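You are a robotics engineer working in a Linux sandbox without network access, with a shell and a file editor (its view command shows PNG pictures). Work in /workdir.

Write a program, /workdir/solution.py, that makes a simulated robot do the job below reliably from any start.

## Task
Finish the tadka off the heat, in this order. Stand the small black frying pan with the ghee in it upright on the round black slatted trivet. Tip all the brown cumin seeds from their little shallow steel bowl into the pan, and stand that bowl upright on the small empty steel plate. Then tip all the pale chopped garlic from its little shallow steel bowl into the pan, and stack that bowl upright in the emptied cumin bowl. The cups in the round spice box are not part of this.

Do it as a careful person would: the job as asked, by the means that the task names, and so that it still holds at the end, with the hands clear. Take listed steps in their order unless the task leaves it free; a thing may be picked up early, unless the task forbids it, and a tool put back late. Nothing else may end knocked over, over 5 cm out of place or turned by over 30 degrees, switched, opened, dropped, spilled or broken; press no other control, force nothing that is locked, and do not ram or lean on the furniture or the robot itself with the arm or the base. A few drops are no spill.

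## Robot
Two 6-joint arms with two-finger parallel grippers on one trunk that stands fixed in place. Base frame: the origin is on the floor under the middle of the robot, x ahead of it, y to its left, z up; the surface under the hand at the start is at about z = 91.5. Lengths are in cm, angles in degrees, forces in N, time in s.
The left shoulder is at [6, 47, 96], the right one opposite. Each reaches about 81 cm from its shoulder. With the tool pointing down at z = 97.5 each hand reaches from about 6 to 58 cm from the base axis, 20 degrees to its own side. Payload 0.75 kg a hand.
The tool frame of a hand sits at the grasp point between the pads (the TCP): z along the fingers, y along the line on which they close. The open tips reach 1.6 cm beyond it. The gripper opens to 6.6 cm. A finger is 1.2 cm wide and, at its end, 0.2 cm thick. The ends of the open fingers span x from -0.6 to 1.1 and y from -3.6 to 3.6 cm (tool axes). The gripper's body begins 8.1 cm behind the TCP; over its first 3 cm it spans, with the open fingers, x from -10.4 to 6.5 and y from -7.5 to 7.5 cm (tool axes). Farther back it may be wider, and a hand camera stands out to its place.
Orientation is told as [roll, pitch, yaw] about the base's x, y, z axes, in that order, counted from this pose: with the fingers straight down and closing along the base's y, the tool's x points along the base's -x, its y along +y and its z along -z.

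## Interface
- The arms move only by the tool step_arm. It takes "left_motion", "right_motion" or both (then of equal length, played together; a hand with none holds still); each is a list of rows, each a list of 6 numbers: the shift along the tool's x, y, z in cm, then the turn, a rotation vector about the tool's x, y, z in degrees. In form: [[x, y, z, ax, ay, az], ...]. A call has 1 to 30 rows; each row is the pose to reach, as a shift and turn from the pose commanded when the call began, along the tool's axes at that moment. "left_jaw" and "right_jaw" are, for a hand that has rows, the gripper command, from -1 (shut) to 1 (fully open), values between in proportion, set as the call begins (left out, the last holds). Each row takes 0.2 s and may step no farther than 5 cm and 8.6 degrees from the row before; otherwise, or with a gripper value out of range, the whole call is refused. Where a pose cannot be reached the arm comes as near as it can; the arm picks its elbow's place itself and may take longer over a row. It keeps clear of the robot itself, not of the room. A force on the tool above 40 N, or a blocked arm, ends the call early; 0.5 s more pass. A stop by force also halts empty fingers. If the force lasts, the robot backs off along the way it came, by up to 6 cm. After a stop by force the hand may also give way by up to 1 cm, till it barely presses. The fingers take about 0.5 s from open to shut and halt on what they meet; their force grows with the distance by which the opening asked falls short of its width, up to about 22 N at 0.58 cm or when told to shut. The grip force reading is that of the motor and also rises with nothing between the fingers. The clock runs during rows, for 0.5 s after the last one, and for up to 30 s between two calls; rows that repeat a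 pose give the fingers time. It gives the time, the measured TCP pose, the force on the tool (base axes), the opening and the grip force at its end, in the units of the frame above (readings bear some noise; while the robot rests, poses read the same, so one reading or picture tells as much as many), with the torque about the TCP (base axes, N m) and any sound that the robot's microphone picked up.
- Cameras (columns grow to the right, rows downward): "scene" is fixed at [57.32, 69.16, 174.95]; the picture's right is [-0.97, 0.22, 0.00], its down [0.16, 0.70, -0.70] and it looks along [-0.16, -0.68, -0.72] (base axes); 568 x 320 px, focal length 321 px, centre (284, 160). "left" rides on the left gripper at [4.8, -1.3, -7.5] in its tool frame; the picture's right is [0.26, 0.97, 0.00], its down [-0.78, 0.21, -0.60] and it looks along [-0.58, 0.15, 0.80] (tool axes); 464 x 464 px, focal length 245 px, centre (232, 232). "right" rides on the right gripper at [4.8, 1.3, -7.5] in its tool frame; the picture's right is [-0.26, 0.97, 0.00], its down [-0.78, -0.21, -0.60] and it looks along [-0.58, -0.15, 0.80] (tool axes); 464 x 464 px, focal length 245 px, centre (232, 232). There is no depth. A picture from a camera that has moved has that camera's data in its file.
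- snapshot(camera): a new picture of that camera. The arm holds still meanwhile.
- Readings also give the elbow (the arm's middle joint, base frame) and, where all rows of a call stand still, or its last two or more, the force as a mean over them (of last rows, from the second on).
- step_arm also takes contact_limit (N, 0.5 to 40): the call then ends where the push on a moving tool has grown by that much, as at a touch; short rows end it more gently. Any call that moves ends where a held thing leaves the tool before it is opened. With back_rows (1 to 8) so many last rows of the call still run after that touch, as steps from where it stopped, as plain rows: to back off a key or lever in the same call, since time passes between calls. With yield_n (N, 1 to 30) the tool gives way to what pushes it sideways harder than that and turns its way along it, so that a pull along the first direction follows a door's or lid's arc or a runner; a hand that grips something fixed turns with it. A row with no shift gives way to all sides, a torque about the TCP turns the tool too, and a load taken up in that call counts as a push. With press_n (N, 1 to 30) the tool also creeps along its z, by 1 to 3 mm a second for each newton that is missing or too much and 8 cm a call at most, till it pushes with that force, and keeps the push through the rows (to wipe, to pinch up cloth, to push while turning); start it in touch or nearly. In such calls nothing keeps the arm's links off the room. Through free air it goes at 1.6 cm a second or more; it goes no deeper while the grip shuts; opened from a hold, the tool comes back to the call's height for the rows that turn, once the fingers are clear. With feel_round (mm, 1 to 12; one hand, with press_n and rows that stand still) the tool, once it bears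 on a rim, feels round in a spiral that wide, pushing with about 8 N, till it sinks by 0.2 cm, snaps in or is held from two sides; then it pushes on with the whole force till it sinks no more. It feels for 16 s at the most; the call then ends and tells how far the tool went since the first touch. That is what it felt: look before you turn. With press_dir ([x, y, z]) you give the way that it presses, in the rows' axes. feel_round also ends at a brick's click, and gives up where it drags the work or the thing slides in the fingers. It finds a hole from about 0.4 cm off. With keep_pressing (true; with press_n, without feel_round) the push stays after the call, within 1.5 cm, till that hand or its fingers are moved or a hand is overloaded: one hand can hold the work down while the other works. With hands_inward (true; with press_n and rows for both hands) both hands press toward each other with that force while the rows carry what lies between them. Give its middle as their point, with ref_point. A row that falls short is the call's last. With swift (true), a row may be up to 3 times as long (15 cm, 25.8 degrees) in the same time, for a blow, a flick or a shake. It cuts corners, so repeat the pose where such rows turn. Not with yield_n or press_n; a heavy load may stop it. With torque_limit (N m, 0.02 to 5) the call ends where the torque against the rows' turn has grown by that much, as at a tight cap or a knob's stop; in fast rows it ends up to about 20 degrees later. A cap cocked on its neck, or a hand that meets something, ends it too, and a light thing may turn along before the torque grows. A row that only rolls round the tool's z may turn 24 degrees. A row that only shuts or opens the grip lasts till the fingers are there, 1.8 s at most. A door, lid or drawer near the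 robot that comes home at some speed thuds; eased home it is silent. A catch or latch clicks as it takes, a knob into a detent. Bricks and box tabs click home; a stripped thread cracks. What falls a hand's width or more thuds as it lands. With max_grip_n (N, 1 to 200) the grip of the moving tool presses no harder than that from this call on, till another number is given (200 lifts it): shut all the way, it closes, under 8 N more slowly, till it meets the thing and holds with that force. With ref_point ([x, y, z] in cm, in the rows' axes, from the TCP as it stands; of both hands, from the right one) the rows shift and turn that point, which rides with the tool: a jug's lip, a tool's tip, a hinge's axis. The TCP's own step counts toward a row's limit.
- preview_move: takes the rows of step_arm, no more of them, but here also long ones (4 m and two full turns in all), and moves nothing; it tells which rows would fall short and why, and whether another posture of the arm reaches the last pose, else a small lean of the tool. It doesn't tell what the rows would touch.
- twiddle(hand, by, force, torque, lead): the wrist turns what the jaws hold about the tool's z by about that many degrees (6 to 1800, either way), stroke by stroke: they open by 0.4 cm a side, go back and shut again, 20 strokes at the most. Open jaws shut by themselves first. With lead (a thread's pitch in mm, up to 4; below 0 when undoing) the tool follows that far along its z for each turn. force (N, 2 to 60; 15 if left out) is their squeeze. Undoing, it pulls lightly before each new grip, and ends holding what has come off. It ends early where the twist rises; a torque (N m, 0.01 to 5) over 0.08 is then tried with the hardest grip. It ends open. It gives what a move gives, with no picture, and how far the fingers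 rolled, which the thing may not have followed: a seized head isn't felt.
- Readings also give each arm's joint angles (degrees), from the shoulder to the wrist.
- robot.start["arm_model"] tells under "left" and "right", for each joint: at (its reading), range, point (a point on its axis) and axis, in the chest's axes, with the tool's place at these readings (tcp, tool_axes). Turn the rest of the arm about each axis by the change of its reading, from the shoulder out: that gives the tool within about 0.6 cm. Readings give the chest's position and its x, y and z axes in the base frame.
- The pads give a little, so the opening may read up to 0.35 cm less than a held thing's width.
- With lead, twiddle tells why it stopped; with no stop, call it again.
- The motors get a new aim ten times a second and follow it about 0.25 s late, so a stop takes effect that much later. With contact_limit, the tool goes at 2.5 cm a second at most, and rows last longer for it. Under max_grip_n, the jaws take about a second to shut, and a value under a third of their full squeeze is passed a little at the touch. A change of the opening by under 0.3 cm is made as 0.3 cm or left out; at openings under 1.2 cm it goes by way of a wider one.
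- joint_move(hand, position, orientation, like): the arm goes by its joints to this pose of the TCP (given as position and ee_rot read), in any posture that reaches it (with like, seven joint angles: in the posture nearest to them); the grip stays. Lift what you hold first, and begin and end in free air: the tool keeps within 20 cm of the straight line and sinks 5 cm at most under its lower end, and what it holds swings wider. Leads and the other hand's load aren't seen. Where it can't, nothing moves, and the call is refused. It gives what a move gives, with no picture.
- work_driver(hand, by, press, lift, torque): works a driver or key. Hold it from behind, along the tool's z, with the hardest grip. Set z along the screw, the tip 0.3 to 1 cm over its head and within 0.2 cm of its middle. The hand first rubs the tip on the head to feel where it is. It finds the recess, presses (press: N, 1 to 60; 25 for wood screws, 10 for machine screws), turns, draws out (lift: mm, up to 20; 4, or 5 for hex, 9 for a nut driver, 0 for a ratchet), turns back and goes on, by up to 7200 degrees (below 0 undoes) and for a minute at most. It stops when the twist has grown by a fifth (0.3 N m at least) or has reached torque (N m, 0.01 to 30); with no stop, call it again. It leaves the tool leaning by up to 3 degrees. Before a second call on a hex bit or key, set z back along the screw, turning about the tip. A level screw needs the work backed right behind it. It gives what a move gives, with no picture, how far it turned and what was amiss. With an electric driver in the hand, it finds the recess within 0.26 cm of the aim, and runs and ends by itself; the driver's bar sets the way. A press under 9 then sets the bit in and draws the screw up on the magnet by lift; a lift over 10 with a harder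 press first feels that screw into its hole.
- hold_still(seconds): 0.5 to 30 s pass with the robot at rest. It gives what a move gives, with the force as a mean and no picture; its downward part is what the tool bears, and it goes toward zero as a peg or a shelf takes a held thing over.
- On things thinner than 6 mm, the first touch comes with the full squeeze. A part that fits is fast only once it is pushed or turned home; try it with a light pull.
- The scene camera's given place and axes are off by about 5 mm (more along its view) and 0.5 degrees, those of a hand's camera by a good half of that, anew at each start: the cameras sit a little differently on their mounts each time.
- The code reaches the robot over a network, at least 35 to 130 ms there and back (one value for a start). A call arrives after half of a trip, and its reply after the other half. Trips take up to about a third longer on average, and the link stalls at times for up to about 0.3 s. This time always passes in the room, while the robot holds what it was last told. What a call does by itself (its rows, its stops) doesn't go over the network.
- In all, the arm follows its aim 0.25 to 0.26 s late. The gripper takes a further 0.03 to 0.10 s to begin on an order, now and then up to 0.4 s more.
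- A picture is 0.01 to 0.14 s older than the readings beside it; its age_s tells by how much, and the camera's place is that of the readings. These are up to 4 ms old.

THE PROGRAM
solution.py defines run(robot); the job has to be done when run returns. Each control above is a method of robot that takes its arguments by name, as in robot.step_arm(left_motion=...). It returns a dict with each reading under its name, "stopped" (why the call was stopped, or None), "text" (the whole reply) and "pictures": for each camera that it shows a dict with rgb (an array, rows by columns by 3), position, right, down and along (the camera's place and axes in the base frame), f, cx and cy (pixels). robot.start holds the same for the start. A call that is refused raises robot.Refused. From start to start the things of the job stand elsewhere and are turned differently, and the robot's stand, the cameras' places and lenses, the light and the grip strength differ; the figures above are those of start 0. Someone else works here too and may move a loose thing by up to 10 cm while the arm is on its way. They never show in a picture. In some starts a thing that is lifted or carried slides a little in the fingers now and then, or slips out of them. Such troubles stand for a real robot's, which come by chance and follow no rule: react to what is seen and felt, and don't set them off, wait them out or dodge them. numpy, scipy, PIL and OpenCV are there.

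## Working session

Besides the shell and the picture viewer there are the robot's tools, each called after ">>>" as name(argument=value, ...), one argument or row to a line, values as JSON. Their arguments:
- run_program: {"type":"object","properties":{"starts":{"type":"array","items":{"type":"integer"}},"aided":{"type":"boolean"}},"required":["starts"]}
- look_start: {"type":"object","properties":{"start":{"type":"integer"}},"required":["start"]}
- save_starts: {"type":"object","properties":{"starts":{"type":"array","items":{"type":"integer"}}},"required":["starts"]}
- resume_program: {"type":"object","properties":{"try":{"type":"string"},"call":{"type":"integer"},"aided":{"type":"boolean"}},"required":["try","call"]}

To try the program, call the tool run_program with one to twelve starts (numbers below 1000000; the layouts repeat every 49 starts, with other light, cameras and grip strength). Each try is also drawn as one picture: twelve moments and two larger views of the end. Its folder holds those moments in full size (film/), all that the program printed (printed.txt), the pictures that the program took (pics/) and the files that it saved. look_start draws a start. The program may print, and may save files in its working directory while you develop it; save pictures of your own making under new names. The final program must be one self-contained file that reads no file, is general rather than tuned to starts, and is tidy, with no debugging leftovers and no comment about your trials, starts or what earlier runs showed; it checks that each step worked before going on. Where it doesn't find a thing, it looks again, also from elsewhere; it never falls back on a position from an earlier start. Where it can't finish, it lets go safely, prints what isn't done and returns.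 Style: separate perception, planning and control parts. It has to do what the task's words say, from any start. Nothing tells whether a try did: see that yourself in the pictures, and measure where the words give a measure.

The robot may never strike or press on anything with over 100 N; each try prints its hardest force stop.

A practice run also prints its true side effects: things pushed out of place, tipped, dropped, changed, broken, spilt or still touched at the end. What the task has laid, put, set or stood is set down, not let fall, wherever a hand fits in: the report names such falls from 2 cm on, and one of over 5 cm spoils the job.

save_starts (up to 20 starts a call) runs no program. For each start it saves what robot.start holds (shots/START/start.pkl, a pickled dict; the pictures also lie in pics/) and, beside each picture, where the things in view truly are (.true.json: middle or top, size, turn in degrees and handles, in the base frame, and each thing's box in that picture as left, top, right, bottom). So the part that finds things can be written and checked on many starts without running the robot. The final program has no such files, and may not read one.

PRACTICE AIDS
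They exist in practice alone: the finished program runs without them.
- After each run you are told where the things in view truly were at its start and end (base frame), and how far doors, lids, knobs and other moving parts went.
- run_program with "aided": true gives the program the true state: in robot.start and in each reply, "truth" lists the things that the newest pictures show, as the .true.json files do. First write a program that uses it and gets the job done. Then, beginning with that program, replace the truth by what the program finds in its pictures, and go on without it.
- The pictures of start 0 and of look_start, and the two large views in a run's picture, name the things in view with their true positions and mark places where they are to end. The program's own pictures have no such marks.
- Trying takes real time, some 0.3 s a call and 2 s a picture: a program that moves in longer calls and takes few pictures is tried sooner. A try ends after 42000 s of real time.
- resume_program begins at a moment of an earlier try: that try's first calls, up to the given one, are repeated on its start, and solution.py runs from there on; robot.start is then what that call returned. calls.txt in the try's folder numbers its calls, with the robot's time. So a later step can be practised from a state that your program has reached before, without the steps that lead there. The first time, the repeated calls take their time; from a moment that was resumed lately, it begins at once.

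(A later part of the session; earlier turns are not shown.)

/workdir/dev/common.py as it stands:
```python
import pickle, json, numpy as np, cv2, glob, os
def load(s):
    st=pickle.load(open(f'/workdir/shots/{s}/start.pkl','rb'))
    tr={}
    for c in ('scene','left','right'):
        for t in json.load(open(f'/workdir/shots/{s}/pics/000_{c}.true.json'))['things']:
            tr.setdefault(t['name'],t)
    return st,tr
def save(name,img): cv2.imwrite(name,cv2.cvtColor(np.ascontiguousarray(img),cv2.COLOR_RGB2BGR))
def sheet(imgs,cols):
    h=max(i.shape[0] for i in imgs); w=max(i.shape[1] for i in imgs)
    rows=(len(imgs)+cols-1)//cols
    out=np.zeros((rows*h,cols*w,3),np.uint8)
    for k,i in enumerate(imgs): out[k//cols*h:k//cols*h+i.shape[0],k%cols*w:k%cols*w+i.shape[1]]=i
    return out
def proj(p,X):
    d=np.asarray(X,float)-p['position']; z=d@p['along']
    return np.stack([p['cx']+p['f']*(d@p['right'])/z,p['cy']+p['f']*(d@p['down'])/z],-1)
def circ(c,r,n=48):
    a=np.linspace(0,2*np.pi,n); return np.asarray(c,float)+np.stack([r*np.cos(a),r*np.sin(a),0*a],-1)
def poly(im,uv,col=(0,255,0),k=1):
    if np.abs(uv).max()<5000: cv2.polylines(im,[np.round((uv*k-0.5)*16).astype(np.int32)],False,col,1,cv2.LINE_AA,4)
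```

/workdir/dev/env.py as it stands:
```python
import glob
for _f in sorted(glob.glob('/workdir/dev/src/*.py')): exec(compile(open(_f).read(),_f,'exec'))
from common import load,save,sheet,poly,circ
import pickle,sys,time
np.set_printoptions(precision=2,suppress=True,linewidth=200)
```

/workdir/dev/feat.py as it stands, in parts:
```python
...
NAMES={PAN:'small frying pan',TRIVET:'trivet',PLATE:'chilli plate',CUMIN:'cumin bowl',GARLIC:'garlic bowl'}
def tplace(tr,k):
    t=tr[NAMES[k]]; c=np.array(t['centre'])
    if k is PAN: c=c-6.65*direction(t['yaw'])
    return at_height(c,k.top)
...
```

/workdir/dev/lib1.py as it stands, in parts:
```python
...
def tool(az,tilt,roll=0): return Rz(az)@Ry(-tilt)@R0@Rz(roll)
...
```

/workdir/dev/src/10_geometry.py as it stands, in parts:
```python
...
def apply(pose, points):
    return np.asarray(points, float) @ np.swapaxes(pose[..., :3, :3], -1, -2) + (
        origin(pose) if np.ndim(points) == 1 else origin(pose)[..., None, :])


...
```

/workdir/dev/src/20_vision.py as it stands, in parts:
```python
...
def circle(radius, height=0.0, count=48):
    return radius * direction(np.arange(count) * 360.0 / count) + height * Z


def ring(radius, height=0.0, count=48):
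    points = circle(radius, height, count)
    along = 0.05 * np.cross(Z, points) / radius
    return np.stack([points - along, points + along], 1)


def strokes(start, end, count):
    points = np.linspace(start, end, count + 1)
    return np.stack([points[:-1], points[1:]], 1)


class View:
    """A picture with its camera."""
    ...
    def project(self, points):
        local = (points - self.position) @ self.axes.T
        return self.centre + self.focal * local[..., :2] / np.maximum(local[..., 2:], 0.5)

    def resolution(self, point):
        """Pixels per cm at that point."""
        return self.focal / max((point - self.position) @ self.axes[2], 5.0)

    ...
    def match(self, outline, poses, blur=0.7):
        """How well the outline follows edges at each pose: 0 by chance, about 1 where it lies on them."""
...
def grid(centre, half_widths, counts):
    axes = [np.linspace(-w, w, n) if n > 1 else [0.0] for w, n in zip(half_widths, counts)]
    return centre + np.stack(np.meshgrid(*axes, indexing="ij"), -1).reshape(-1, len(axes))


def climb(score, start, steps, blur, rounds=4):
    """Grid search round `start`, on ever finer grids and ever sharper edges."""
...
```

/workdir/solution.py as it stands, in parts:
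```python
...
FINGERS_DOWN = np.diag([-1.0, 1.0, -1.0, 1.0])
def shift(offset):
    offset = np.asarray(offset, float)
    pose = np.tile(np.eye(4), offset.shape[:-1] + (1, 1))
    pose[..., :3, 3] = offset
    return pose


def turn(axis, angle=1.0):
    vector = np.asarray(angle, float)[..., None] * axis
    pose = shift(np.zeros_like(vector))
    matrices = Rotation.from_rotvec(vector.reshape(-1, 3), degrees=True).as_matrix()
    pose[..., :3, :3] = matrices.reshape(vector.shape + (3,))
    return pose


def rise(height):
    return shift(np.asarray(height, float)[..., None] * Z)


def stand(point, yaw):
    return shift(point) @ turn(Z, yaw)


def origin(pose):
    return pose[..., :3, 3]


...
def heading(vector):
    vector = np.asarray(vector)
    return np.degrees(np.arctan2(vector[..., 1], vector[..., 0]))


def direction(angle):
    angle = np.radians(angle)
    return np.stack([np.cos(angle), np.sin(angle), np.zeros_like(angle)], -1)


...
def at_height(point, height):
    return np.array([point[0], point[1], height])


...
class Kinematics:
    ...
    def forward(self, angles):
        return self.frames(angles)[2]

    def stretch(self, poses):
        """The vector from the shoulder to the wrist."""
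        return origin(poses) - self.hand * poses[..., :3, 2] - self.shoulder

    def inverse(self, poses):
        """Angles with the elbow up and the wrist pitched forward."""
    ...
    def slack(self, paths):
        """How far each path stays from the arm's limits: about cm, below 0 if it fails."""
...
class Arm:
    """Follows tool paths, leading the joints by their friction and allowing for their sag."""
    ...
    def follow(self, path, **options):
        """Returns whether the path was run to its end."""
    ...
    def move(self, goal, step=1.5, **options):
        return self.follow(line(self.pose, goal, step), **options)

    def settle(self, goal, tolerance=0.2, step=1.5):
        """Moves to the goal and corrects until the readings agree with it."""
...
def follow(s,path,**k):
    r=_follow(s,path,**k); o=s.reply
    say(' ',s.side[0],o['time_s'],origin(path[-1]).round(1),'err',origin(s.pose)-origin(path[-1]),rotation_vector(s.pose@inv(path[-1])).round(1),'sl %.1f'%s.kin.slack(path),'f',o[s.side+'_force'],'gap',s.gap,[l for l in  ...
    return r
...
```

```bash
cd /workdir/dev
cat > hook0.py <<'E'

import pickle
LOG=[]; OUT=open('dev.txt','w')
np.set_printoptions(precision=2,suppress=True,linewidth=200)
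def say(*a): print(*a,file=OUT,flush=True)
def snap(a,c=None,tag=''):
    o=a.robot.snapshot(camera=c or a.side); o['T']=a.pose; o['gap']=a.gap; o['tag']=tag; o['side']=a.side; o['q']=a.kin.inverse(a.pose); LOG.append(o); return o
def truth(o): return {t['name']:t for t in o.get('truth',[])}
def dump(): pickle.dump(LOG,open('log.pkl','wb'))
def transit(a,goal):
    q0,q1=a.kin.inverse(a.pose),a.kin.inverse(goal); s=np.linspace(0,1,int(np.abs(q1-q0).max()/5)+6)[1:,None]
    a.follow(a.kin.forward(q0+(q1-q0)*s+np.sin(s*np.pi)**.5*[0,8,0,0,0,0]))
    say(a.side,a.reply['time_s'],a.reply['stopped'],origin(a.pose)-origin(goal))
E
cat > t2.py <<'E'
HAND=turn(Y,-35.)@FINGERS_DOWN@turn(Z,180.)
def run(robot):
    L=Arm(robot,'left'); R=Arm(robot,'right'); T=truth(robot.start)
    o=dict(robot.start); o['tag']='start'; LOG.append(o)
    def visit(a,k,name,hs):
        t=T[name]; c=at_height(t['centre'],k.top); sg=1 if a is R else -1
        if k is PAN:
            c=c-6.65*direction(t['yaw']); G=[stand(c,t['yaw']+180)@shift([-10.,0,0])@turn(X,float(l))@HAND for l in (25,35,45,55)]
        else: G=[stand(c,heading(c-a.kin.shoulder)+sg*z)@shift([-2.,sg*2.,0])@HAND for z in (25,45,70)]
        def pose(g,h):
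            g=rise(h)@g; sp=a.kin.stretch(g); return shift(-max(norm(sp)-59,0)*1.1*direction(heading(sp)))@g
        g=max(G,key=lambda g:min(a.kin.slack(np.array([rise(h)@g for h in hs])),1.5))
        for i,h in enumerate(hs):
            if i==0: transit(a,pose(g,h))
            a.settle(pose(g,h)); snap(a,tag=k.name)
        a.move(pose(g,12))
    visit(R,CUMIN,'cumin bowl',(18,10,4)); visit(R,PLATE,'chilli plate',(18,10,4)); transit(R,R.kin.home)
    visit(L,GARLIC,'garlic bowl',(18,10,4)); visit(L,TRIVET,'trivet',(18,8)); visit(L,PAN,'small frying pan',(14,6))
    dump()
E
cat src/*.py hook0.py t2.py > ../solution.py
```

```text
(no output)
```

>>> run_program(
  starts=[0,1,4,7,12,19],
  aided=true,
)

```text
start 0: the program ran to its end; ended at 69 s after 52 calls; force stops 0; side effects: none; picture: runs/010_start0/film.png
truly, at the start (base frame, cm): small frying pan middle [67.2, 19.3, 95.7], turned 96.0 degrees; trivet middle [40.5, 5.9, 92.4], turned -65.0 degrees; cumin bowl middle [46.4, -38.7, 92.6], turned -86.0 degrees; chilli plate middle [34.5, -25.7, 92.3], turned 80.0 degrees; garlic bowl middle [39.8, 36.5, 92.6], turned 4.0 degrees; front left knob middle [58.1, 42.2, 93.2], turned to 0.0 degrees (shut 0.0, open 180.0); back left knob middle [58.1, 35.7, 93.2], turned to 0.0 degrees (shut 0.0, open 180.0); garam masala cup middle [61.8, -55.1, 93.7], turned -90.0 degrees; back right knob middle [58.1, 29.2, 93.2], turned to 0.0 degrees (shut 0.0, open 180.0); measuring teaspoon middle [62.0, -37.1, 91.7], turned -152.0 degrees; quarter teaspoon middle [61.0, -32.1, 91.6], turned -158.0 degrees; ground coriander cup middle [66.1, -50.4, 93.7], turned -90.0 degrees; salt cup middle [63.7, -61.2, 93.7], turned -90.0 degrees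; top right drawer unit pan drawer middle [50.1, -53.0, 77.8], slid to 0.0 (shut 0.0, open 47.5); front right knob middle [58.1, 22.7, 93.2], turned to 0.0 degrees (shut 0.0, open 180.0)
truly, at the end (base frame, cm): small frying pan middle [67.2, 19.3, 95.7], turned 96.0 degrees; trivet middle [40.5, 5.9, 92.4], turned -65.0 degrees; cumin bowl middle [46.4, -38.7, 92.6], turned -86.0 degrees; chilli plate middle [34.5, -25.7, 92.3], turned 80.0 degrees; garlic bowl middle [39.8, 36.5, 92.6], turned 4.0 degrees; front right knob middle [58.1, 22.7, 93.2], turned to 0.0 degrees (shut 0.0, open 180.0); front right coil middle [69.3, 11.5, 92.8], turned to -0.0 degrees (shut 0.0, open 100.0); back right knob middle [58.1, 29.2, 93.2], turned to 0.0 degrees (shut 0.0, open 180.0); small drip bowl middle [69.5, 11.5, 90.8], turned -90.0 degrees; back left knob middle [58.1, 35.7, 93.2], turned to 0.0 degrees (shut 0.0, open 180.0); front left knob middle [58.1, 42.2, 93.2], turned to 0.0 degrees (shut 0.0, open 180.0); measuring tablespoon middle [79.4, -2.0, 92.7], turned -23.0 degrees; back right coil middle [95.0, 13.0, 92.8], turned to -0.0 degrees (shut 0.0, open 100.0); large drip bowl middle [95.0, 12.8, 90.8], turned -90.0 degrees; dal pot middle [71.5, 53.5, 97.6], turned -28.0 degrees; front left coil middle [71.5, 53.7, 92.8], turned to -0.0 degrees (shut 0.0, open 100.0)
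truly, parts that move: front left knob turns from 0 (shut) to 180 (open) degrees: 0 at the start, 0 to 0 on the way, 0 at the end; back left knob turns from 0 (shut) to 180 (open) degrees: 0 at the start, 0 to 0 on the way, 0 at the end; back right knob turns from 0 (shut) to 180 (open) degrees: 0 at the start, 0 to 0 on the way, 0 at the end; top right drawer unit pan drawer slides from 0 (shut) to 475 (open) mm: 0 at the start, 0 to 0 on the way, 0 at the end; front right knob turns from 0 (shut) to 180 (open) degrees: 0 at the start, 0 to 0 on the way, 0 at the end; front left coil turns from 0 (shut) to 100 (open) degrees: -0 at the start, -0 to -0 on the way, -0 at the end; front right coil turns from 0 (shut) to 100 (open) degrees: -0 at the start, -0 to -0 on the way, -0 at the end; back right coil turns from 0 (shut) to 100 (open) degrees: -0 at the start, -0 to -0 on the way, -0 at the end

start 1: the program ran to its end; ended at 69 s after 52 calls; force stops 0; side effects: none; picture: runs/010_start1/film.png
truly, at the start (base frame, cm): small frying pan middle [62.2, 19.3, 95.7], turned 96.0 degrees; trivet middle [31.4, 15.6, 92.4], turned -122.0 degrees; cumin bowl middle [43.4, -31.6, 92.6], turned -60.0 degrees; chilli plate middle [34.6, -15.6, 92.3], turned 171.0 degrees; garlic bowl middle [40.5, 35.6, 92.6], turned -20.0 degrees; front left knob middle [53.1, 42.2, 93.2], turned to 0.0 degrees (shut 0.0, open 180.0); back left knob middle [53.1, 35.7, 93.2], turned to 0.0 degrees (shut 0.0, open 180.0); garam masala cup middle [56.8, -55.1, 93.7], turned -90.0 degrees; back right knob middle [53.1, 29.2, 93.2], turned to 0.0 degrees (shut 0.0, open 180.0); measuring teaspoon middle [57.0, -37.1, 91.7], turned -152.0 degrees; quarter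 teaspoon middle [56.0, -32.1, 91.6], turned -158.0 degrees; ground coriander cup middle [61.1, -50.4, 93.7], turned -90.0 degrees; salt cup middle [58.7, -61.2, 93.7], turned -90.0 degrees; front right knob middle [53.1, 22.7, 93.2], turned to 0.0 degrees (shut 0.0, open 180.0); spare spice cup middle [63.0, -56.5, 93.7], turned -90.0 degrees; round spice box middle [63.0, -56.5, 94.3], turned -90.0 degrees
truly, at the end (base frame, cm): small frying pan middle [62.2, 19.3, 95.7], turned 96.0 degrees; trivet middle [31.4, 15.6, 92.4], turned -122.0 degrees; cumin bowl middle [43.4, -31.6, 92.6], turned -60.0 degrees; chilli plate middle [34.6, -15.6, 92.3], turned 171.0 degrees; garlic bowl middle [40.5, 35.6, 92.6], turned -20.0 degrees; front right knob middle [53.1, 22.7, 93.2], turned to 0.0 degrees (shut 0.0, open 180.0); back right knob middle [53.1, 29.2, 93.2], turned to 0.0 degrees (shut 0.0, open 180.0); front right coil middle [64.3, 11.5, 92.8], turned to -0.0 degrees (shut 0.0, open 100.0); back left knob middle [53.1, 35.7, 93.2], turned to 0.0 degrees (shut 0.0, open 180.0); small drip bowl middle [64.5, 11.5, 90.8], turned -90.0 degrees; front left knob middle [53.1, 42.2, 93.2], turned to 0.0 degrees (shut 0.0, open 180.0); measuring tablespoon middle [74.4, -2.0, 92.7], turned -23.0 degrees; dal pot middle [66.5, 53.5, 97.6], turned -28.0 degrees; back right coil middle [90.0, 13.0, 92.8], turned to -0.0 degrees (shut 0.0, open 100.0); front left coil middle [66.5, 53.7, 92.8], turned to -0.0 degrees (shut 0.0, open 100.0); large drip bowl middle [90.0, 12.8, 90.8], turned -90.0 degrees
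truly, parts that move: front left knob turns from 0 (shut) to 180 (open) degrees: 0 at the start, 0 to 0 on the way, 0 at the end; back left knob turns from 0 (shut) to 180 (open) degrees: 0 at the start, 0 to 0 on the way, 0 at the end; back right knob turns from 0 (shut) to 180 (open) degrees: 0 at the start, 0 to 0 on the way, 0 at the end; front right knob turns from 0 (shut) to 180 (open) degrees: 0 at the start, 0 to 0 on the way, 0 at the end; front left coil turns from 0 (shut) to 100 (open) degrees: -0 at the start, -0 to -0 on the way, -0 at the end; front right coil turns from 0 (shut) to 100 (open) degrees: -0 at the start, -0 to -0 on the way, -0 at the end; back right coil turns from 0 (shut) to 100 (open) degrees: -0 at the start, -0 to -0 on the way, -0 at the end

start 4: the program ran to its end; ended at 66 s after 51 calls; force stops 0; side effects: none; picture: runs/010_start4/film.png
truly, at the start (base frame, cm): small frying pan middle [67.2, 19.3, 95.7], turned 96.0 degrees; trivet middle [42.4, 16.3, 92.4], turned 17.0 degrees; cumin bowl middle [47.0, -38.6, 92.6], turned -72.0 degrees; chilli plate middle [43.0, -16.0, 92.3], turned -90.0 degrees; garlic bowl middle [49.8, 33.2, 92.6], turned 86.0 degrees; front left knob middle [58.1, 42.2, 93.2], turned to 0.0 degrees (shut 0.0, open 180.0); back left knob middle [58.1, 35.7, 93.2], turned to 0.0 degrees (shut 0.0, open 180.0); garam masala cup middle [61.8, -55.1, 93.7], turned -90.0 degrees; back right knob middle [58.1, 29.2, 93.2], turned to 0.0 degrees (shut 0.0, open 180.0); measuring teaspoon middle [62.0, -37.1, 91.7], turned -152.0 degrees; quarter teaspoon middle [61.0, -32.1, 91.6], turned -158.0 degrees; ground coriander cup middle [66.1, -50.4, 93.7], turned -90.0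 degrees; salt cup middle [63.7, -61.2, 93.7], turned -90.0 degrees; top right drawer unit pan drawer middle [50.1, -53.0, 77.8], slid to 0.0 (shut 0.0, open 47.5); front right knob middle [58.1, 22.7, 93.2], turned to 0.0 degrees (shut 0.0, open 180.0)
truly, at the end (base frame, cm): small frying pan middle [67.2, 19.3, 95.7], turned 96.0 degrees; trivet middle [42.4, 16.3, 92.4], turned 17.0 degrees; cumin bowl middle [47.0, -38.6, 92.6], turned -72.0 degrees; chilli plate middle [43.0, -16.0, 92.3], turned -90.0 degrees; garlic bowl middle [49.8, 33.2, 92.6], turned 86.0 degrees; front right knob middle [58.1, 22.7, 93.2], turned to 0.0 degrees (shut 0.0, open 180.0); back right knob middle [58.1, 29.2, 93.2], turned to 0.0 degrees (shut 0.0, open 180.0); front right coil middle [69.3, 11.5, 92.8], turned to -0.0 degrees (shut 0.0, open 100.0); small drip bowl middle [69.5, 11.5, 90.8], turned -90.0 degrees; back left knob middle [58.1, 35.7, 93.2], turned to 0.0 degrees (shut 0.0, open 180.0); front left knob middle [58.1, 42.2, 93.2], turned to 0.0 degrees (shut 0.0, open 180.0); measuring tablespoon middle [79.4, -2.0, 92.7], turned -23.0 degrees; back right coil middle [95.0, 13.0, 92.8], turned to -0.0 degrees (shut 0.0, open 100.0); dal pot middle [71.5, 53.5, 97.6], turned -28.0 degrees; large drip bowl middle [95.0, 12.8, 90.8], turned -90.0 degrees; front left coil middle [71.5, 53.7, 92.8], turned to -0.0 degrees (shut 0.0, open 100.0)
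truly, parts that move: front left knob turns from 0 (shut) to 180 (open) degrees: 0 at the start, 0 to 0 on the way, 0 at the end; back left knob turns from 0 (shut) to 180 (open) degrees: 0 at the start, 0 to 0 on the way, 0 at the end; back right knob turns from 0 (shut) to 180 (open) degrees: 0 at the start, 0 to 0 on the way, 0 at the end; top right drawer unit pan drawer slides from 0 (shut) to 475 (open) mm: 0 at the start, 0 to 0 on the way, 0 at the end; front right knob turns from 0 (shut) to 180 (open) degrees: 0 at the start, 0 to 0 on the way, 0 at the end; front right coil turns from 0 (shut) to 100 (open) degrees: -0 at the start, -0 to -0 on the way, -0 at the end; front left coil turns from 0 (shut) to 100 (open) degrees: -0 at the start, -0 to -0 on the way, -0 at the end; back right coil turns from 0 (shut) to 100 (open) degrees: -0 at the start, -0 to -0 on the way, -0 at the end

start 7: the program ran to its end; ended at 72 s after 56 calls; force stops 0; side effects: none; picture: runs/010_start7/film.png
truly, at the start (base frame, cm): small frying pan middle [67.2, 24.3, 95.7], turned 96.0 degrees; trivet middle [43.6, 10.0, 92.4], turned -18.0 degrees; cumin bowl middle [43.8, -33.4, 92.6], turned 162.0 degrees; chilli plate middle [38.7, -10.1, 92.3], turned 1.0 degrees; garlic bowl middle [42.9, 30.0, 92.6], turned 159.0 degrees; front left knob middle [58.1, 47.2, 93.2], turned to 0.0 degrees (shut 0.0, open 180.0); back left knob middle [58.1, 40.7, 93.2], turned to 0.0 degrees (shut 0.0, open 180.0); back right knob middle [58.1, 34.2, 93.2], turned to 0.0 degrees (shut 0.0, open 180.0); garam masala cup middle [61.8, -50.1, 93.7], turned -90.0 degrees; front right knob middle [58.1, 27.7, 93.2], turned to 0.0 degrees (shut 0.0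, open 180.0); salt cup middle [63.7, -56.2, 93.7], turned -90.0 degrees; ground coriander cup middle [66.1, -45.4, 93.7], turned -90.0 degrees; top right drawer unit pan drawer middle [50.1, -48.0, 77.8], slid to 0.0 (shut 0.0, open 47.5); measuring teaspoon middle [62.0, -32.1, 91.7], turned -152.0 degrees; quarter teaspoon middle [61.0, -27.1, 91.6], turned -158.0 degrees; spare spice cup middle [68.0, -51.5, 93.7], turned -90.0 degrees
truly, at the end (base frame, cm): small frying pan middle [67.2, 24.3, 95.7], turned 96.0 degrees; trivet middle [43.6, 10.0, 92.4], turned -18.0 degrees; cumin bowl middle [43.8, -33.4, 92.6], turned 162.0 degrees; chilli plate middle [38.7, -10.1, 92.3], turned 1.0 degrees; garlic bowl middle [42.9, 30.0, 92.6], turned 159.0 degrees; front right knob middle [58.1, 27.7, 93.2], turned to 0.0 degrees (shut 0.0, open 180.0); back right knob middle [58.1, 34.2, 93.2], turned to 0.0 degrees (shut 0.0, open 180.0); front right coil middle [69.3, 16.5, 92.8], turned to -0.0 degrees (shut 0.0, open 100.0); small drip bowl middle [69.5, 16.5, 90.8], turned -90.0 degrees; back left knob middle [58.1, 40.7, 93.2], turned to 0.0 degrees (shut 0.0, open 180.0); front left knob middle [58.1, 47.2, 93.2], turned to 0.0 degrees (shut 0.0, open 180.0); measuring tablespoon middle [79.4, 3.0, 92.7], turned -23.0 degrees; back right coil middle [95.0, 18.0, 92.8], turned to -0.0 degrees (shut 0.0, open 100.0); dal pot middle [71.5, 58.5, 97.6], turned -28.0 degrees; large drip bowl middle [95.0, 17.8, 90.8], turned -90.0 degrees; front left coil middle [71.5, 58.7, 92.8], turned to -0.0 degrees (shut 0.0, open 100.0)
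truly, parts that move: front left knob turns from 0 (shut) to 180 (open) degrees: 0 at the start, 0 to 0 on the way, 0 at the end; back left knob turns from 0 (shut) to 180 (open) degrees: 0 at the start, 0 to 0 on the way, 0 at the end; back right knob turns from 0 (shut) to 180 (open) degrees: 0 at the start, 0 to 0 on the way, 0 at the end; front right knob turns from 0 (shut) to 180 (open) degrees: 0 at the start, 0 to 0 on the way, 0 at the end; top right drawer unit pan drawer slides from 0 (shut) to 475 (open) mm: 0 at the start, 0 to 0 on the way, 0 at the end; front right coil turns from 0 (shut) to 100 (open) degrees: -0 at the start, -0 to -0 on the way, -0 at the end; back right coil turns from 0 (shut) to 100 (open) degrees: -0 at the start, -0 to -0 on the way, -0 at the end; front left coil turns from 0 (shut) to 100 (open) degrees: -0 at the start, -0 to -0 on the way, -0 at the end

start 12: the program ran to its end; ended at 73 s after 54 calls; force stops 0; side effects: none; picture: runs/010_start12/film.png
truly, at the start (base frame, cm): small frying pan middle [67.2, 19.3, 95.7], turned 96.0 degrees; trivet middle [44.4, 6.2, 92.5], turned -88.0 degrees; cumin bowl middle [49.1, -31.5, 92.6], turned 158.0 degrees; chilli plate middle [51.1, -18.0, 92.3], turned -88.0 degrees; garlic bowl middle [48.7, 24.0, 92.6], turned 173.0 degrees; front left knob middle [58.1, 42.2, 93.2], turned to 0.0 degrees (shut 0.0, open 180.0); back left knob middle [58.1, 35.7, 93.2], turned to 0.0 degrees (shut 0.0, open 180.0); garam masala cup middle [61.8, -55.1, 93.7], turned -90.0 degrees; back right knob middle [58.1, 29.2, 93.2], turned to 0.0 degrees (shut 0.0, open 180.0); measuring teaspoon middle [62.0, -37.1, 91.7], turned -152.0 degrees; quarter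 teaspoon middle [61.0, -32.1, 91.6], turned -158.0 degrees; ground coriander cup middle [66.1, -50.4, 93.7], turned -90.0 degrees; salt cup middle [63.7, -61.2, 93.7], turned -90.0 degrees; top right drawer unit pan drawer middle [50.1, -53.0, 77.8], slid to 0.0 (shut 0.0, open 47.5); front right knob middle [58.1, 22.7, 93.2], turned to 0.0 degrees (shut 0.0, open 180.0)
truly, at the end (base frame, cm): small frying pan middle [67.2, 19.3, 95.7], turned 96.0 degrees; trivet middle [44.4, 6.2, 92.5], turned -88.0 degrees; cumin bowl middle [49.1, -31.5, 92.6], turned 158.0 degrees; chilli plate middle [51.1, -18.0, 92.3], turned -88.0 degrees; garlic bowl middle [48.7, 24.0, 92.6], turned 173.0 degrees; front right knob middle [58.1, 22.7, 93.2], turned to 0.0 degrees (shut 0.0, open 180.0); back right knob middle [58.1, 29.2, 93.2], turned to 0.0 degrees (shut 0.0, open 180.0); front right coil middle [69.3, 11.5, 92.8], turned to -0.0 degrees (shut 0.0, open 100.0); small drip bowl middle [69.5, 11.5, 90.8], turned -90.0 degrees; back left knob middle [58.1, 35.7, 93.2], turned to 0.0 degrees (shut 0.0, open 180.0); front left knob middle [58.1, 42.2, 93.2], turned to 0.0 degrees (shut 0.0, open 180.0); measuring tablespoon middle [79.4, -2.0, 92.7], turned -23.0 degrees; back right coil middle [95.0, 13.0, 92.8], turned to -0.0 degrees (shut 0.0, open 100.0); dal pot middle [71.5, 53.5, 97.6], turned -28.0 degrees; large drip bowl middle [95.0, 12.8, 90.8], turned -90.0 degrees; front left coil middle [71.5, 53.7, 92.8], turned to -0.0 degrees (shut 0.0, open 100.0)
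truly, parts that move: front left knob turns from 0 (shut) to 180 (open) degrees: 0 at the start, 0 to 0 on the way, 0 at the end; back left knob turns from 0 (shut) to 180 (open) degrees: 0 at the start, 0 to 0 on the way, 0 at the end; back right knob turns from 0 (shut) to 180 (open) degrees: 0 at the start, 0 to 0 on the way, 0 at the end; top right drawer unit pan drawer slides from 0 (shut) to 475 (open) mm: 0 at the start, 0 to 0 on the way, 0 at the end; front right knob turns from 0 (shut) to 180 (open) degrees: 0 at the start, 0 to 0 on the way, 0 at the end; front right coil turns from 0 (shut) to 100 (open) degrees: -0 at the start, -0 to -0 on the way, -0 at the end; front left coil turns from 0 (shut) to 100 (open) degrees: -0 at the start, -0 to -0 on the way, -0 at the end; back right coil turns from 0 (shut) to 100 (open) degrees: -0 at the start, -0 to -0 on the way, -0 at the end

start 19: the program ran to its end; ended at 77 s after 59 calls; force stops 0; side effects: none; picture: runs/010_start19/film.png
truly, at the start (base frame, cm): small frying pan middle [72.2, 24.3, 95.7], turned 96.0 degrees; trivet middle [48.4, 7.5, 92.4], turned -5.0 degrees; cumin bowl middle [53.2, -26.8, 92.6], turned -127.0 degrees; chilli plate middle [48.0, -11.0, 92.3], turned -90.0 degrees; garlic bowl middle [44.7, 22.8, 92.6], turned -109.0 degrees; front left knob middle [63.1, 47.2, 93.2], turned to 0.0 degrees (shut 0.0, open 180.0); back left knob middle [63.1, 40.7, 93.2], turned to 0.0 degrees (shut 0.0, open 180.0); back right knob middle [63.1, 34.2, 93.2], turned to 0.0 degrees (shut 0.0, open 180.0); garam masala cup middle [66.8, -50.1, 93.7], turned -90.0 degrees; front right knob middle [63.1, 27.7, 93.2], turned to 0.0 degrees (shut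 0.0, open 180.0)
truly, at the end (base frame, cm): small frying pan middle [72.2, 24.3, 95.7], turned 96.0 degrees; trivet middle [48.4, 7.5, 92.4], turned -5.0 degrees; cumin bowl middle [53.2, -26.8, 92.6], turned -127.0 degrees; chilli plate middle [48.0, -11.0, 92.3], turned -90.0 degrees; garlic bowl middle [44.7, 22.8, 92.6], turned -109.0 degrees; front right knob middle [63.1, 27.7, 93.2], turned to 0.0 degrees (shut 0.0, open 180.0); front right coil middle [74.3, 16.5, 92.8], turned to -0.0 degrees (shut 0.0, open 100.0); back right knob middle [63.1, 34.2, 93.2], turned to 0.0 degrees (shut 0.0, open 180.0); small drip bowl middle [74.5, 16.5, 90.8], turned -90.0 degrees; back left knob middle [63.1, 40.7, 93.2], turned to 0.0 degrees (shut 0.0, open 180.0); front left knob middle [63.1, 47.2, 93.2], turned to 0.0 degrees (shut 0.0, open 180.0); measuring tablespoon middle [84.4, 3.0, 92.7], turned -23.0 degrees; back right coil middle [100.0, 18.0, 92.8], turned to -0.0 degrees (shut 0.0, open 100.0); large drip bowl middle [100.0, 17.8, 90.8], turned -90.0 degrees; dal pot middle [76.5, 58.5, 97.6], turned -28.0 degrees; front left coil middle [76.5, 58.7, 92.8], turned to -0.0 degrees (shut 0.0, open 100.0)
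truly, parts that move: front left knob turns from 0 (shut) to 180 (open) degrees: 0 at the start, 0 to 0 on the way, 0 at the end; back left knob turns from 0 (shut) to 180 (open) degrees: 0 at the start, 0 to 0 on the way, 0 at the end; back right knob turns from 0 (shut) to 180 (open) degrees: 0 at the start, 0 to 0 on the way, 0 at the end; front right knob turns from 0 (shut) to 180 (open) degrees: 0 at the start, 0 to 0 on the way, 0 at the end; top right drawer unit pan drawer slides from 0 (shut) to 475 (open) mm: 0 at the start, 0 to 0 on the way, 0 at the end; front right coil turns from 0 (shut) to 100 (open) degrees: -0 at the start, -0 to -0 on the way, -0 at the end; back right coil turns from 0 (shut) to 100 (open) degrees: -0 at the start, -0 to -0 on the way, -0 at the end; front left coil turns from 0 (shut) to 100 (open) degrees: -0 at the start, -0 to -0 on the way, -0 at the end
```

```bash
cd /workdir/dev; cat > s2.py <<'E'
from env import *
ims=[]
for s in (0,1,4,7,12,19):
    L=pickle.load(open(f'../runs/010_start{s}/log.pkl','rb'))
    for i in (2,3,5,6,8,9,11,13):
        ims.append(cv2.resize(list(L[i]['pictures'].values())[0]['rgb'],None,fx=.42,fy=.42,interpolation=cv2.INTER_AREA))
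save('a.png',sheet(ims,8))
E
python s2.py
```

```text
(no output)
```

View /workdir/dev/a.png

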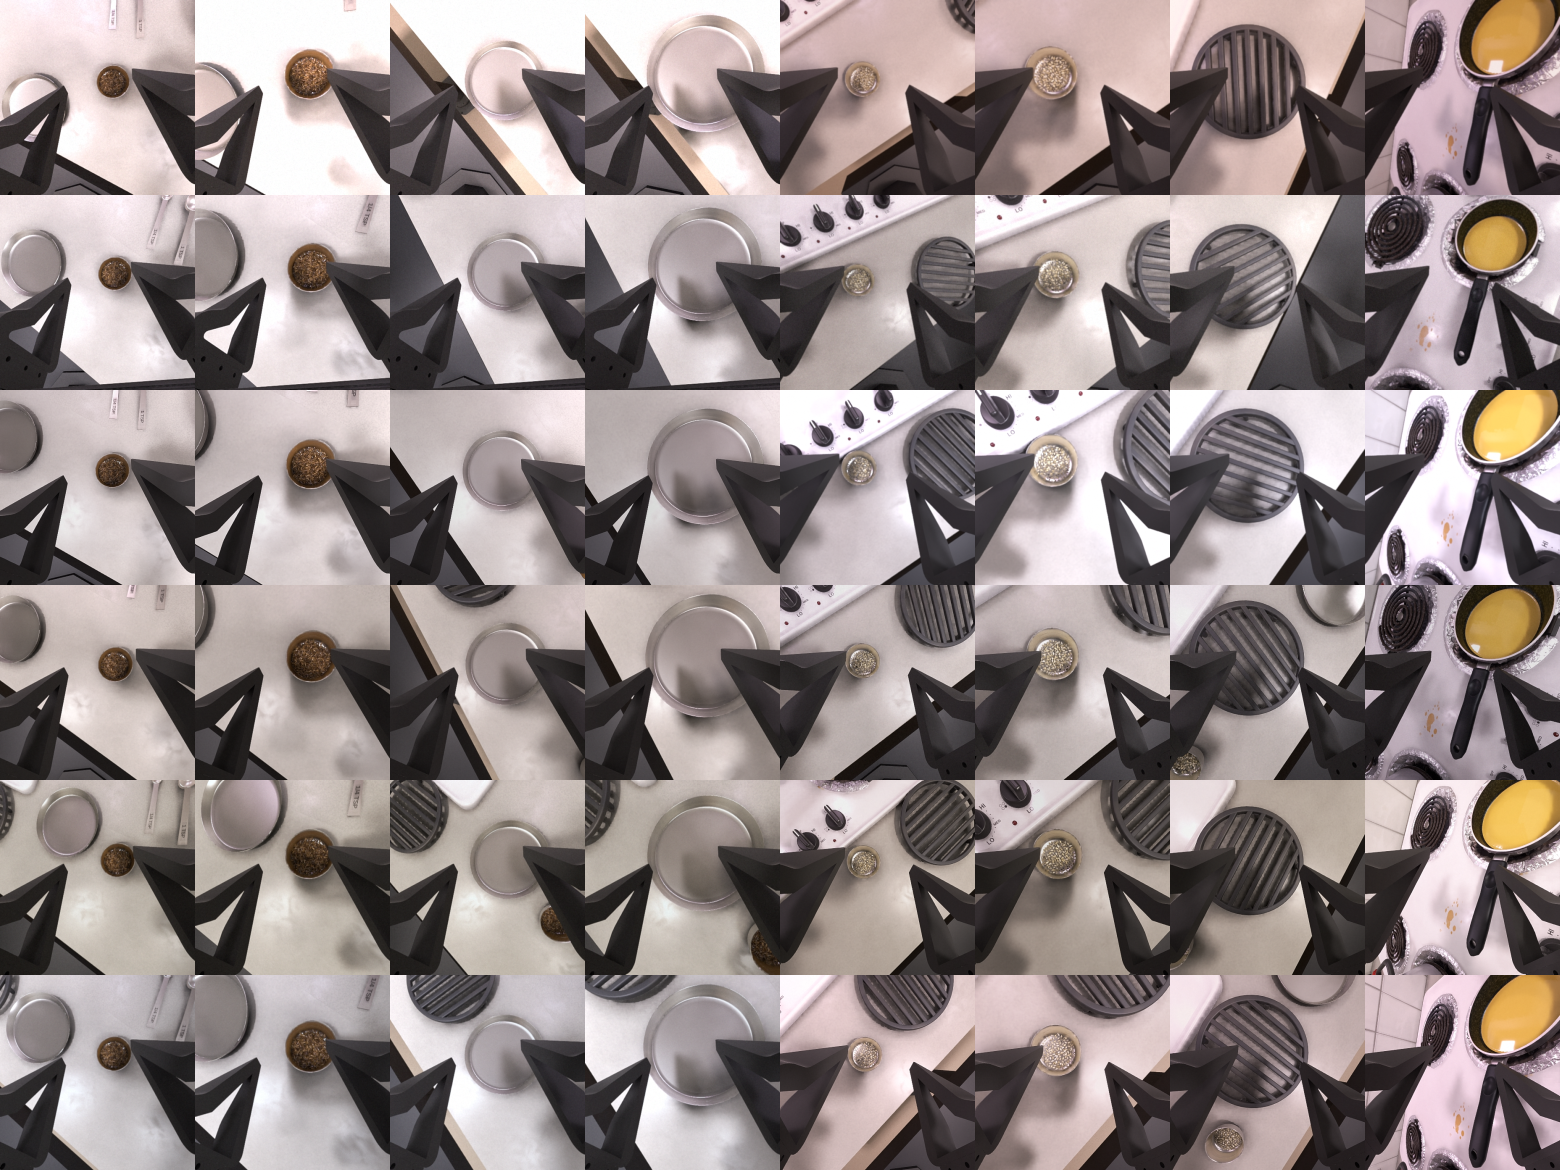

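```bash
cd /workdir/dev; cat > src/22_hand.py <<'E'


def finger_outline(gap):
    half = gap / 2
    one = np.concatenate([strokes([0.9, half + 0.2, 1.4], [1.64, half + 1.28, -1.8], 14),
                          strokes([-0.16, half, 1.4], [-0.73, half, -1.8], 14),
                          strokes([0.55, half, 1.57], [0.0, half, 1.57], 3)])
    return np.concatenate([one, one * [1, -1, 1]])


def mount_error(picture, tool, gap):
    """Where a hand camera sits on its mount, in its own axes, told by the open fingers."""
    view, outline = View(picture), finger_outline(gap)

    def score(offsets, blur):
        return view.match(outline, tool @ shift(offsets), blur)

    candidates = grid(np.zeros(3), [0.7] * 3, [11] * 3)
    offset, quality = climb(score, candidates[score(candidates, 2.5).argmax()], [0.07] * 3, 2.0)
    return -view.axes @ tool[:3, :3] @ offset if quality > 0.8 else np.zeros(3)


def hand_view(picture, tool, gap, error):
    """A hand camera's view, without the parts that the fingers hide."""
    view = View(picture, error)
    blade = [(-0.2, 0, 1.65), (0.9, 0, 1.65), (0.9, 0.25, 1.65), (-1.7, 0, -6), (2.7, 0, -6), (2.6, 2.7, -5.6)]
    root = [(1.7, 0, -2.2), (1.7, 3.0, -2.2), (2.2, 3.6, -6), (-1.5, 3.6, -5), (-1.5, 0, -5), (2.2, 0, -6)]
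    for part, side in itertools.product((blade, root), (1, -1)):
        corners = view.project(apply(tool, (np.array(part) + gap / 2 * Y) * [1, side, 1]))
        cv2.fillConvexPoly(view.hidden, cv2.convexHull(corners.round().astype(np.int32)), 1)
    view.hidden = cv2.dilate(view.hidden, np.ones((9, 9), np.uint8))
    return view
E
cat > d2.py <<'E'
from env import *
from feat import NAMES,tplace
from fingpose import pose
KN={k.name:k for k in NAMES}
def data(starts=(0,1,4,7,12,19)):
  for s in starts:
    L=pickle.load(open(f'../runs/010_start{s}/log.pkl','rb')); st=L[0]; tr=load(s)[1]
    M={c:mount_error(st['pictures'][c],pose(st,c),6.6) for c in('left','right')}
    for i,o in enumerate(L[1:],1):
        k=KN[o['tag']]; v=hand_view(o['pictures'][o['side']],o['T'],o['gap'],M[o['side']])
        t={t['name']:t for t in o['truth']}.get(NAMES[k])
        yield s,i,o,k,v,tplace(tr,k),t
def draw(im,v,outline,T,k=1,off=(0,0),col=(0,255,0)):
    for p in v.project(apply(T,outline.mean(1))): cv2.circle(im,tuple(np.round(((p-off+.5)*k-.5)*16).astype(int)),16,col,-1,cv2.LINE_AA,4)
if __name__=='__main__':
  ims=[]
  for s,i,o,k,v,p,t in data((0,4,12)):
    if i not in(3,6,9,11,13): continue
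    f=lambda c,b:v.match(ring(k.radius),shift(c),b)
    G=grid(p,[3,3,1],[25,25,5]); c,sc=climb(f,G[f(G,3).argmax()],[.12,.12,.25],3.)
    print(s,i,k.name,c-p,'%.2f'%sc,t and t['box'],np.r_[v.project(c+circle(k.radius)).min(0),v.project(c+circle(k.radius)).max(0)].round(0))
    r=int(v.resolution(c)*k.radius*1.3); u=v.project(c).round().astype(int); im=v.rgb.astype(np.uint8).copy(); im[v.hidden>0,2]=120
    im=cv2.resize(cv2.getRectSubPix(im,(2*r+1,2*r+1),(float(u[0]),float(u[1]))),(310,310),interpolation=cv2.INTER_CUBIC); draw(im,v,ring(k.radius,0,24),shift(c),310/(2*r+1),u-r); ims.append(im)
  save('a.png',sheet(ims,5))
E
cat > fingpose.py <<'E'
from env import *
def pose(st,s):
    T=shift(st[s+'_position']); T[:3,:3]=Rotation.from_euler('xyz',st[s+'_ee_rot'],degrees=True).as_matrix(); return T@FINGERS_DOWN
E
python d2.py
```

```text
Traceback (most recent call last):
  File "/workdir/dev/d2.py", line 21, in <module>
    print(s,i,k.name,c-p,'%.2f'%sc,t and t['box'],np.r_[v.project(c+circle(k.radius)).min(0),v.project(c+circle(k.radius)).max(0)].round(0))
                                         ~^^^^^^^
KeyError: 'box'
```

View /workdir/dev/a.png

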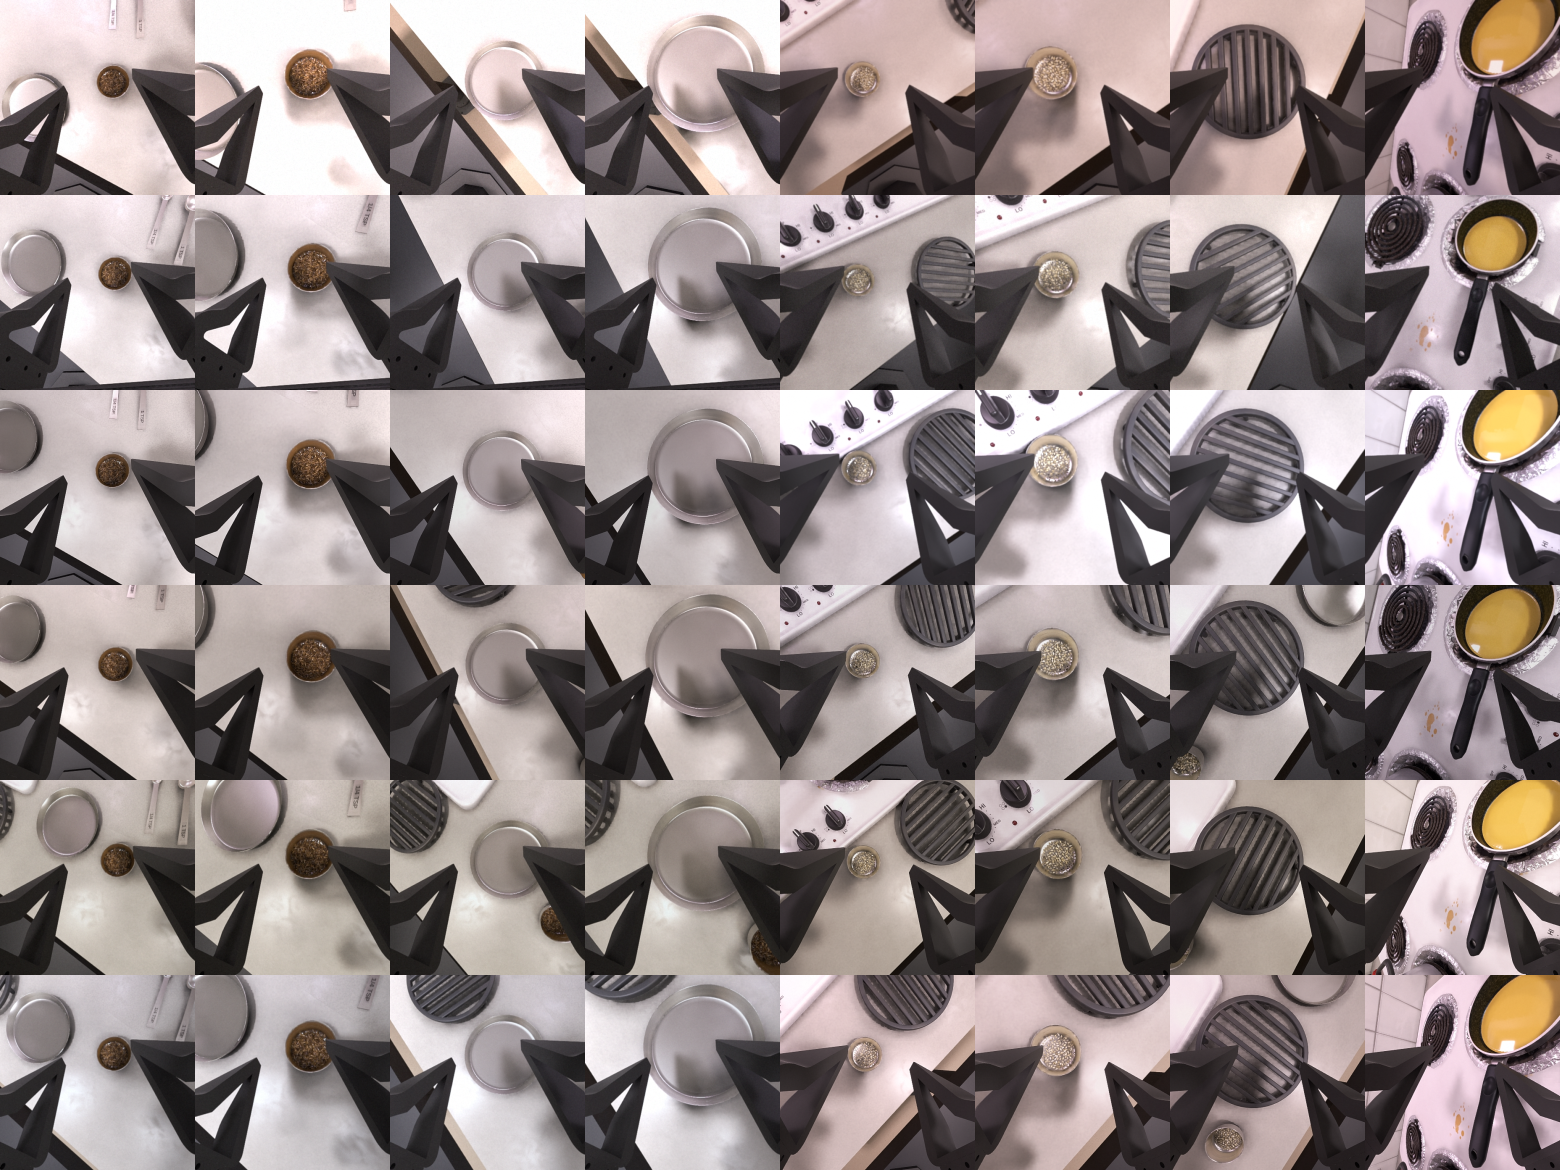

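```bash
cd /workdir/dev; sed -i "s/,t and t\['box'\],np.r_.*$/)/" d2.py; python d2.py && python -c "
import pickle;L=pickle.load(open('../runs/010_start0/log.pkl','rb'));print(L[3]['truth'][:3]);print(L[3]['pictures']['right'].keys())"; ls ../runs/010_start0/pics | head -8
```

```text
0 3 cumin bowl [ 0.15  0.34 -0.66] 1.49
0 6 plate [-0.27  0.1   0.12] 1.35
0 9 garlic bowl [-0.16 -0.27 -0.38] 0.90
0 11 trivet [-1.02  0.16 -0.09] 1.63
0 13 pan [0.46 0.34 0.12] 1.07
4 3 cumin bowl [-0.06  0.05 -0.59] 1.47
4 6 plate [-0.81 -0.38 -0.94] 0.97
4 9 garlic bowl [0.27 0.09 0.19] 1.11
4 11 trivet [-0.13 -0.16 -0.16] 1.72
4 13 pan [0.17 0.18 0.41] 1.35
12 3 cumin bowl [-0.31  0.27 -0.94] 1.47
12 6 plate [-0.27 -0.03 -0.19] 1.28
12 9 garlic bowl [-0.   -0.18 -0.31] 1.10
12 11 trivet [-0.07  0.21 -0.5 ] 1.72
12 13 pan [-0.27 -0.56 -0.62] 1.50
[{'name': 'small frying pan', 'centre': [67.2, 19.3, 95.7], 'size': [26.0, 12.7, 5.0], 'yaw': 96.0, 'tilt': 0, 'foot_top_z': [93.1, 98.2], 'handles': [[66.5, 26.7, 97.2]]}, {'name': 'trivet', 'centre': [40.5, 5.9, 92.4], 'size': [18.0, 18.0, 1.8], 'yaw': -65.0, 'tilt': 0, 'foot_top_z': [91.5, 93.3]}, {'name': 'cumin bowl', 'centre': [46.4, -38.7, 92.6], 'size': [6.2, 6.2, 2.2], 'yaw': -86.0, 'tilt': 0, 'foot_top_z': [91.5, 93.7]}]
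dict_keys(['position', 'right', 'down', 'along', 'f', 'cx', 'cy', 'age_s', 'rgb'])
000_left.json
000_left.png
000_right.json
000_right.png
000_scene.json
000_scene.png
006_right.json
006_right.png
```

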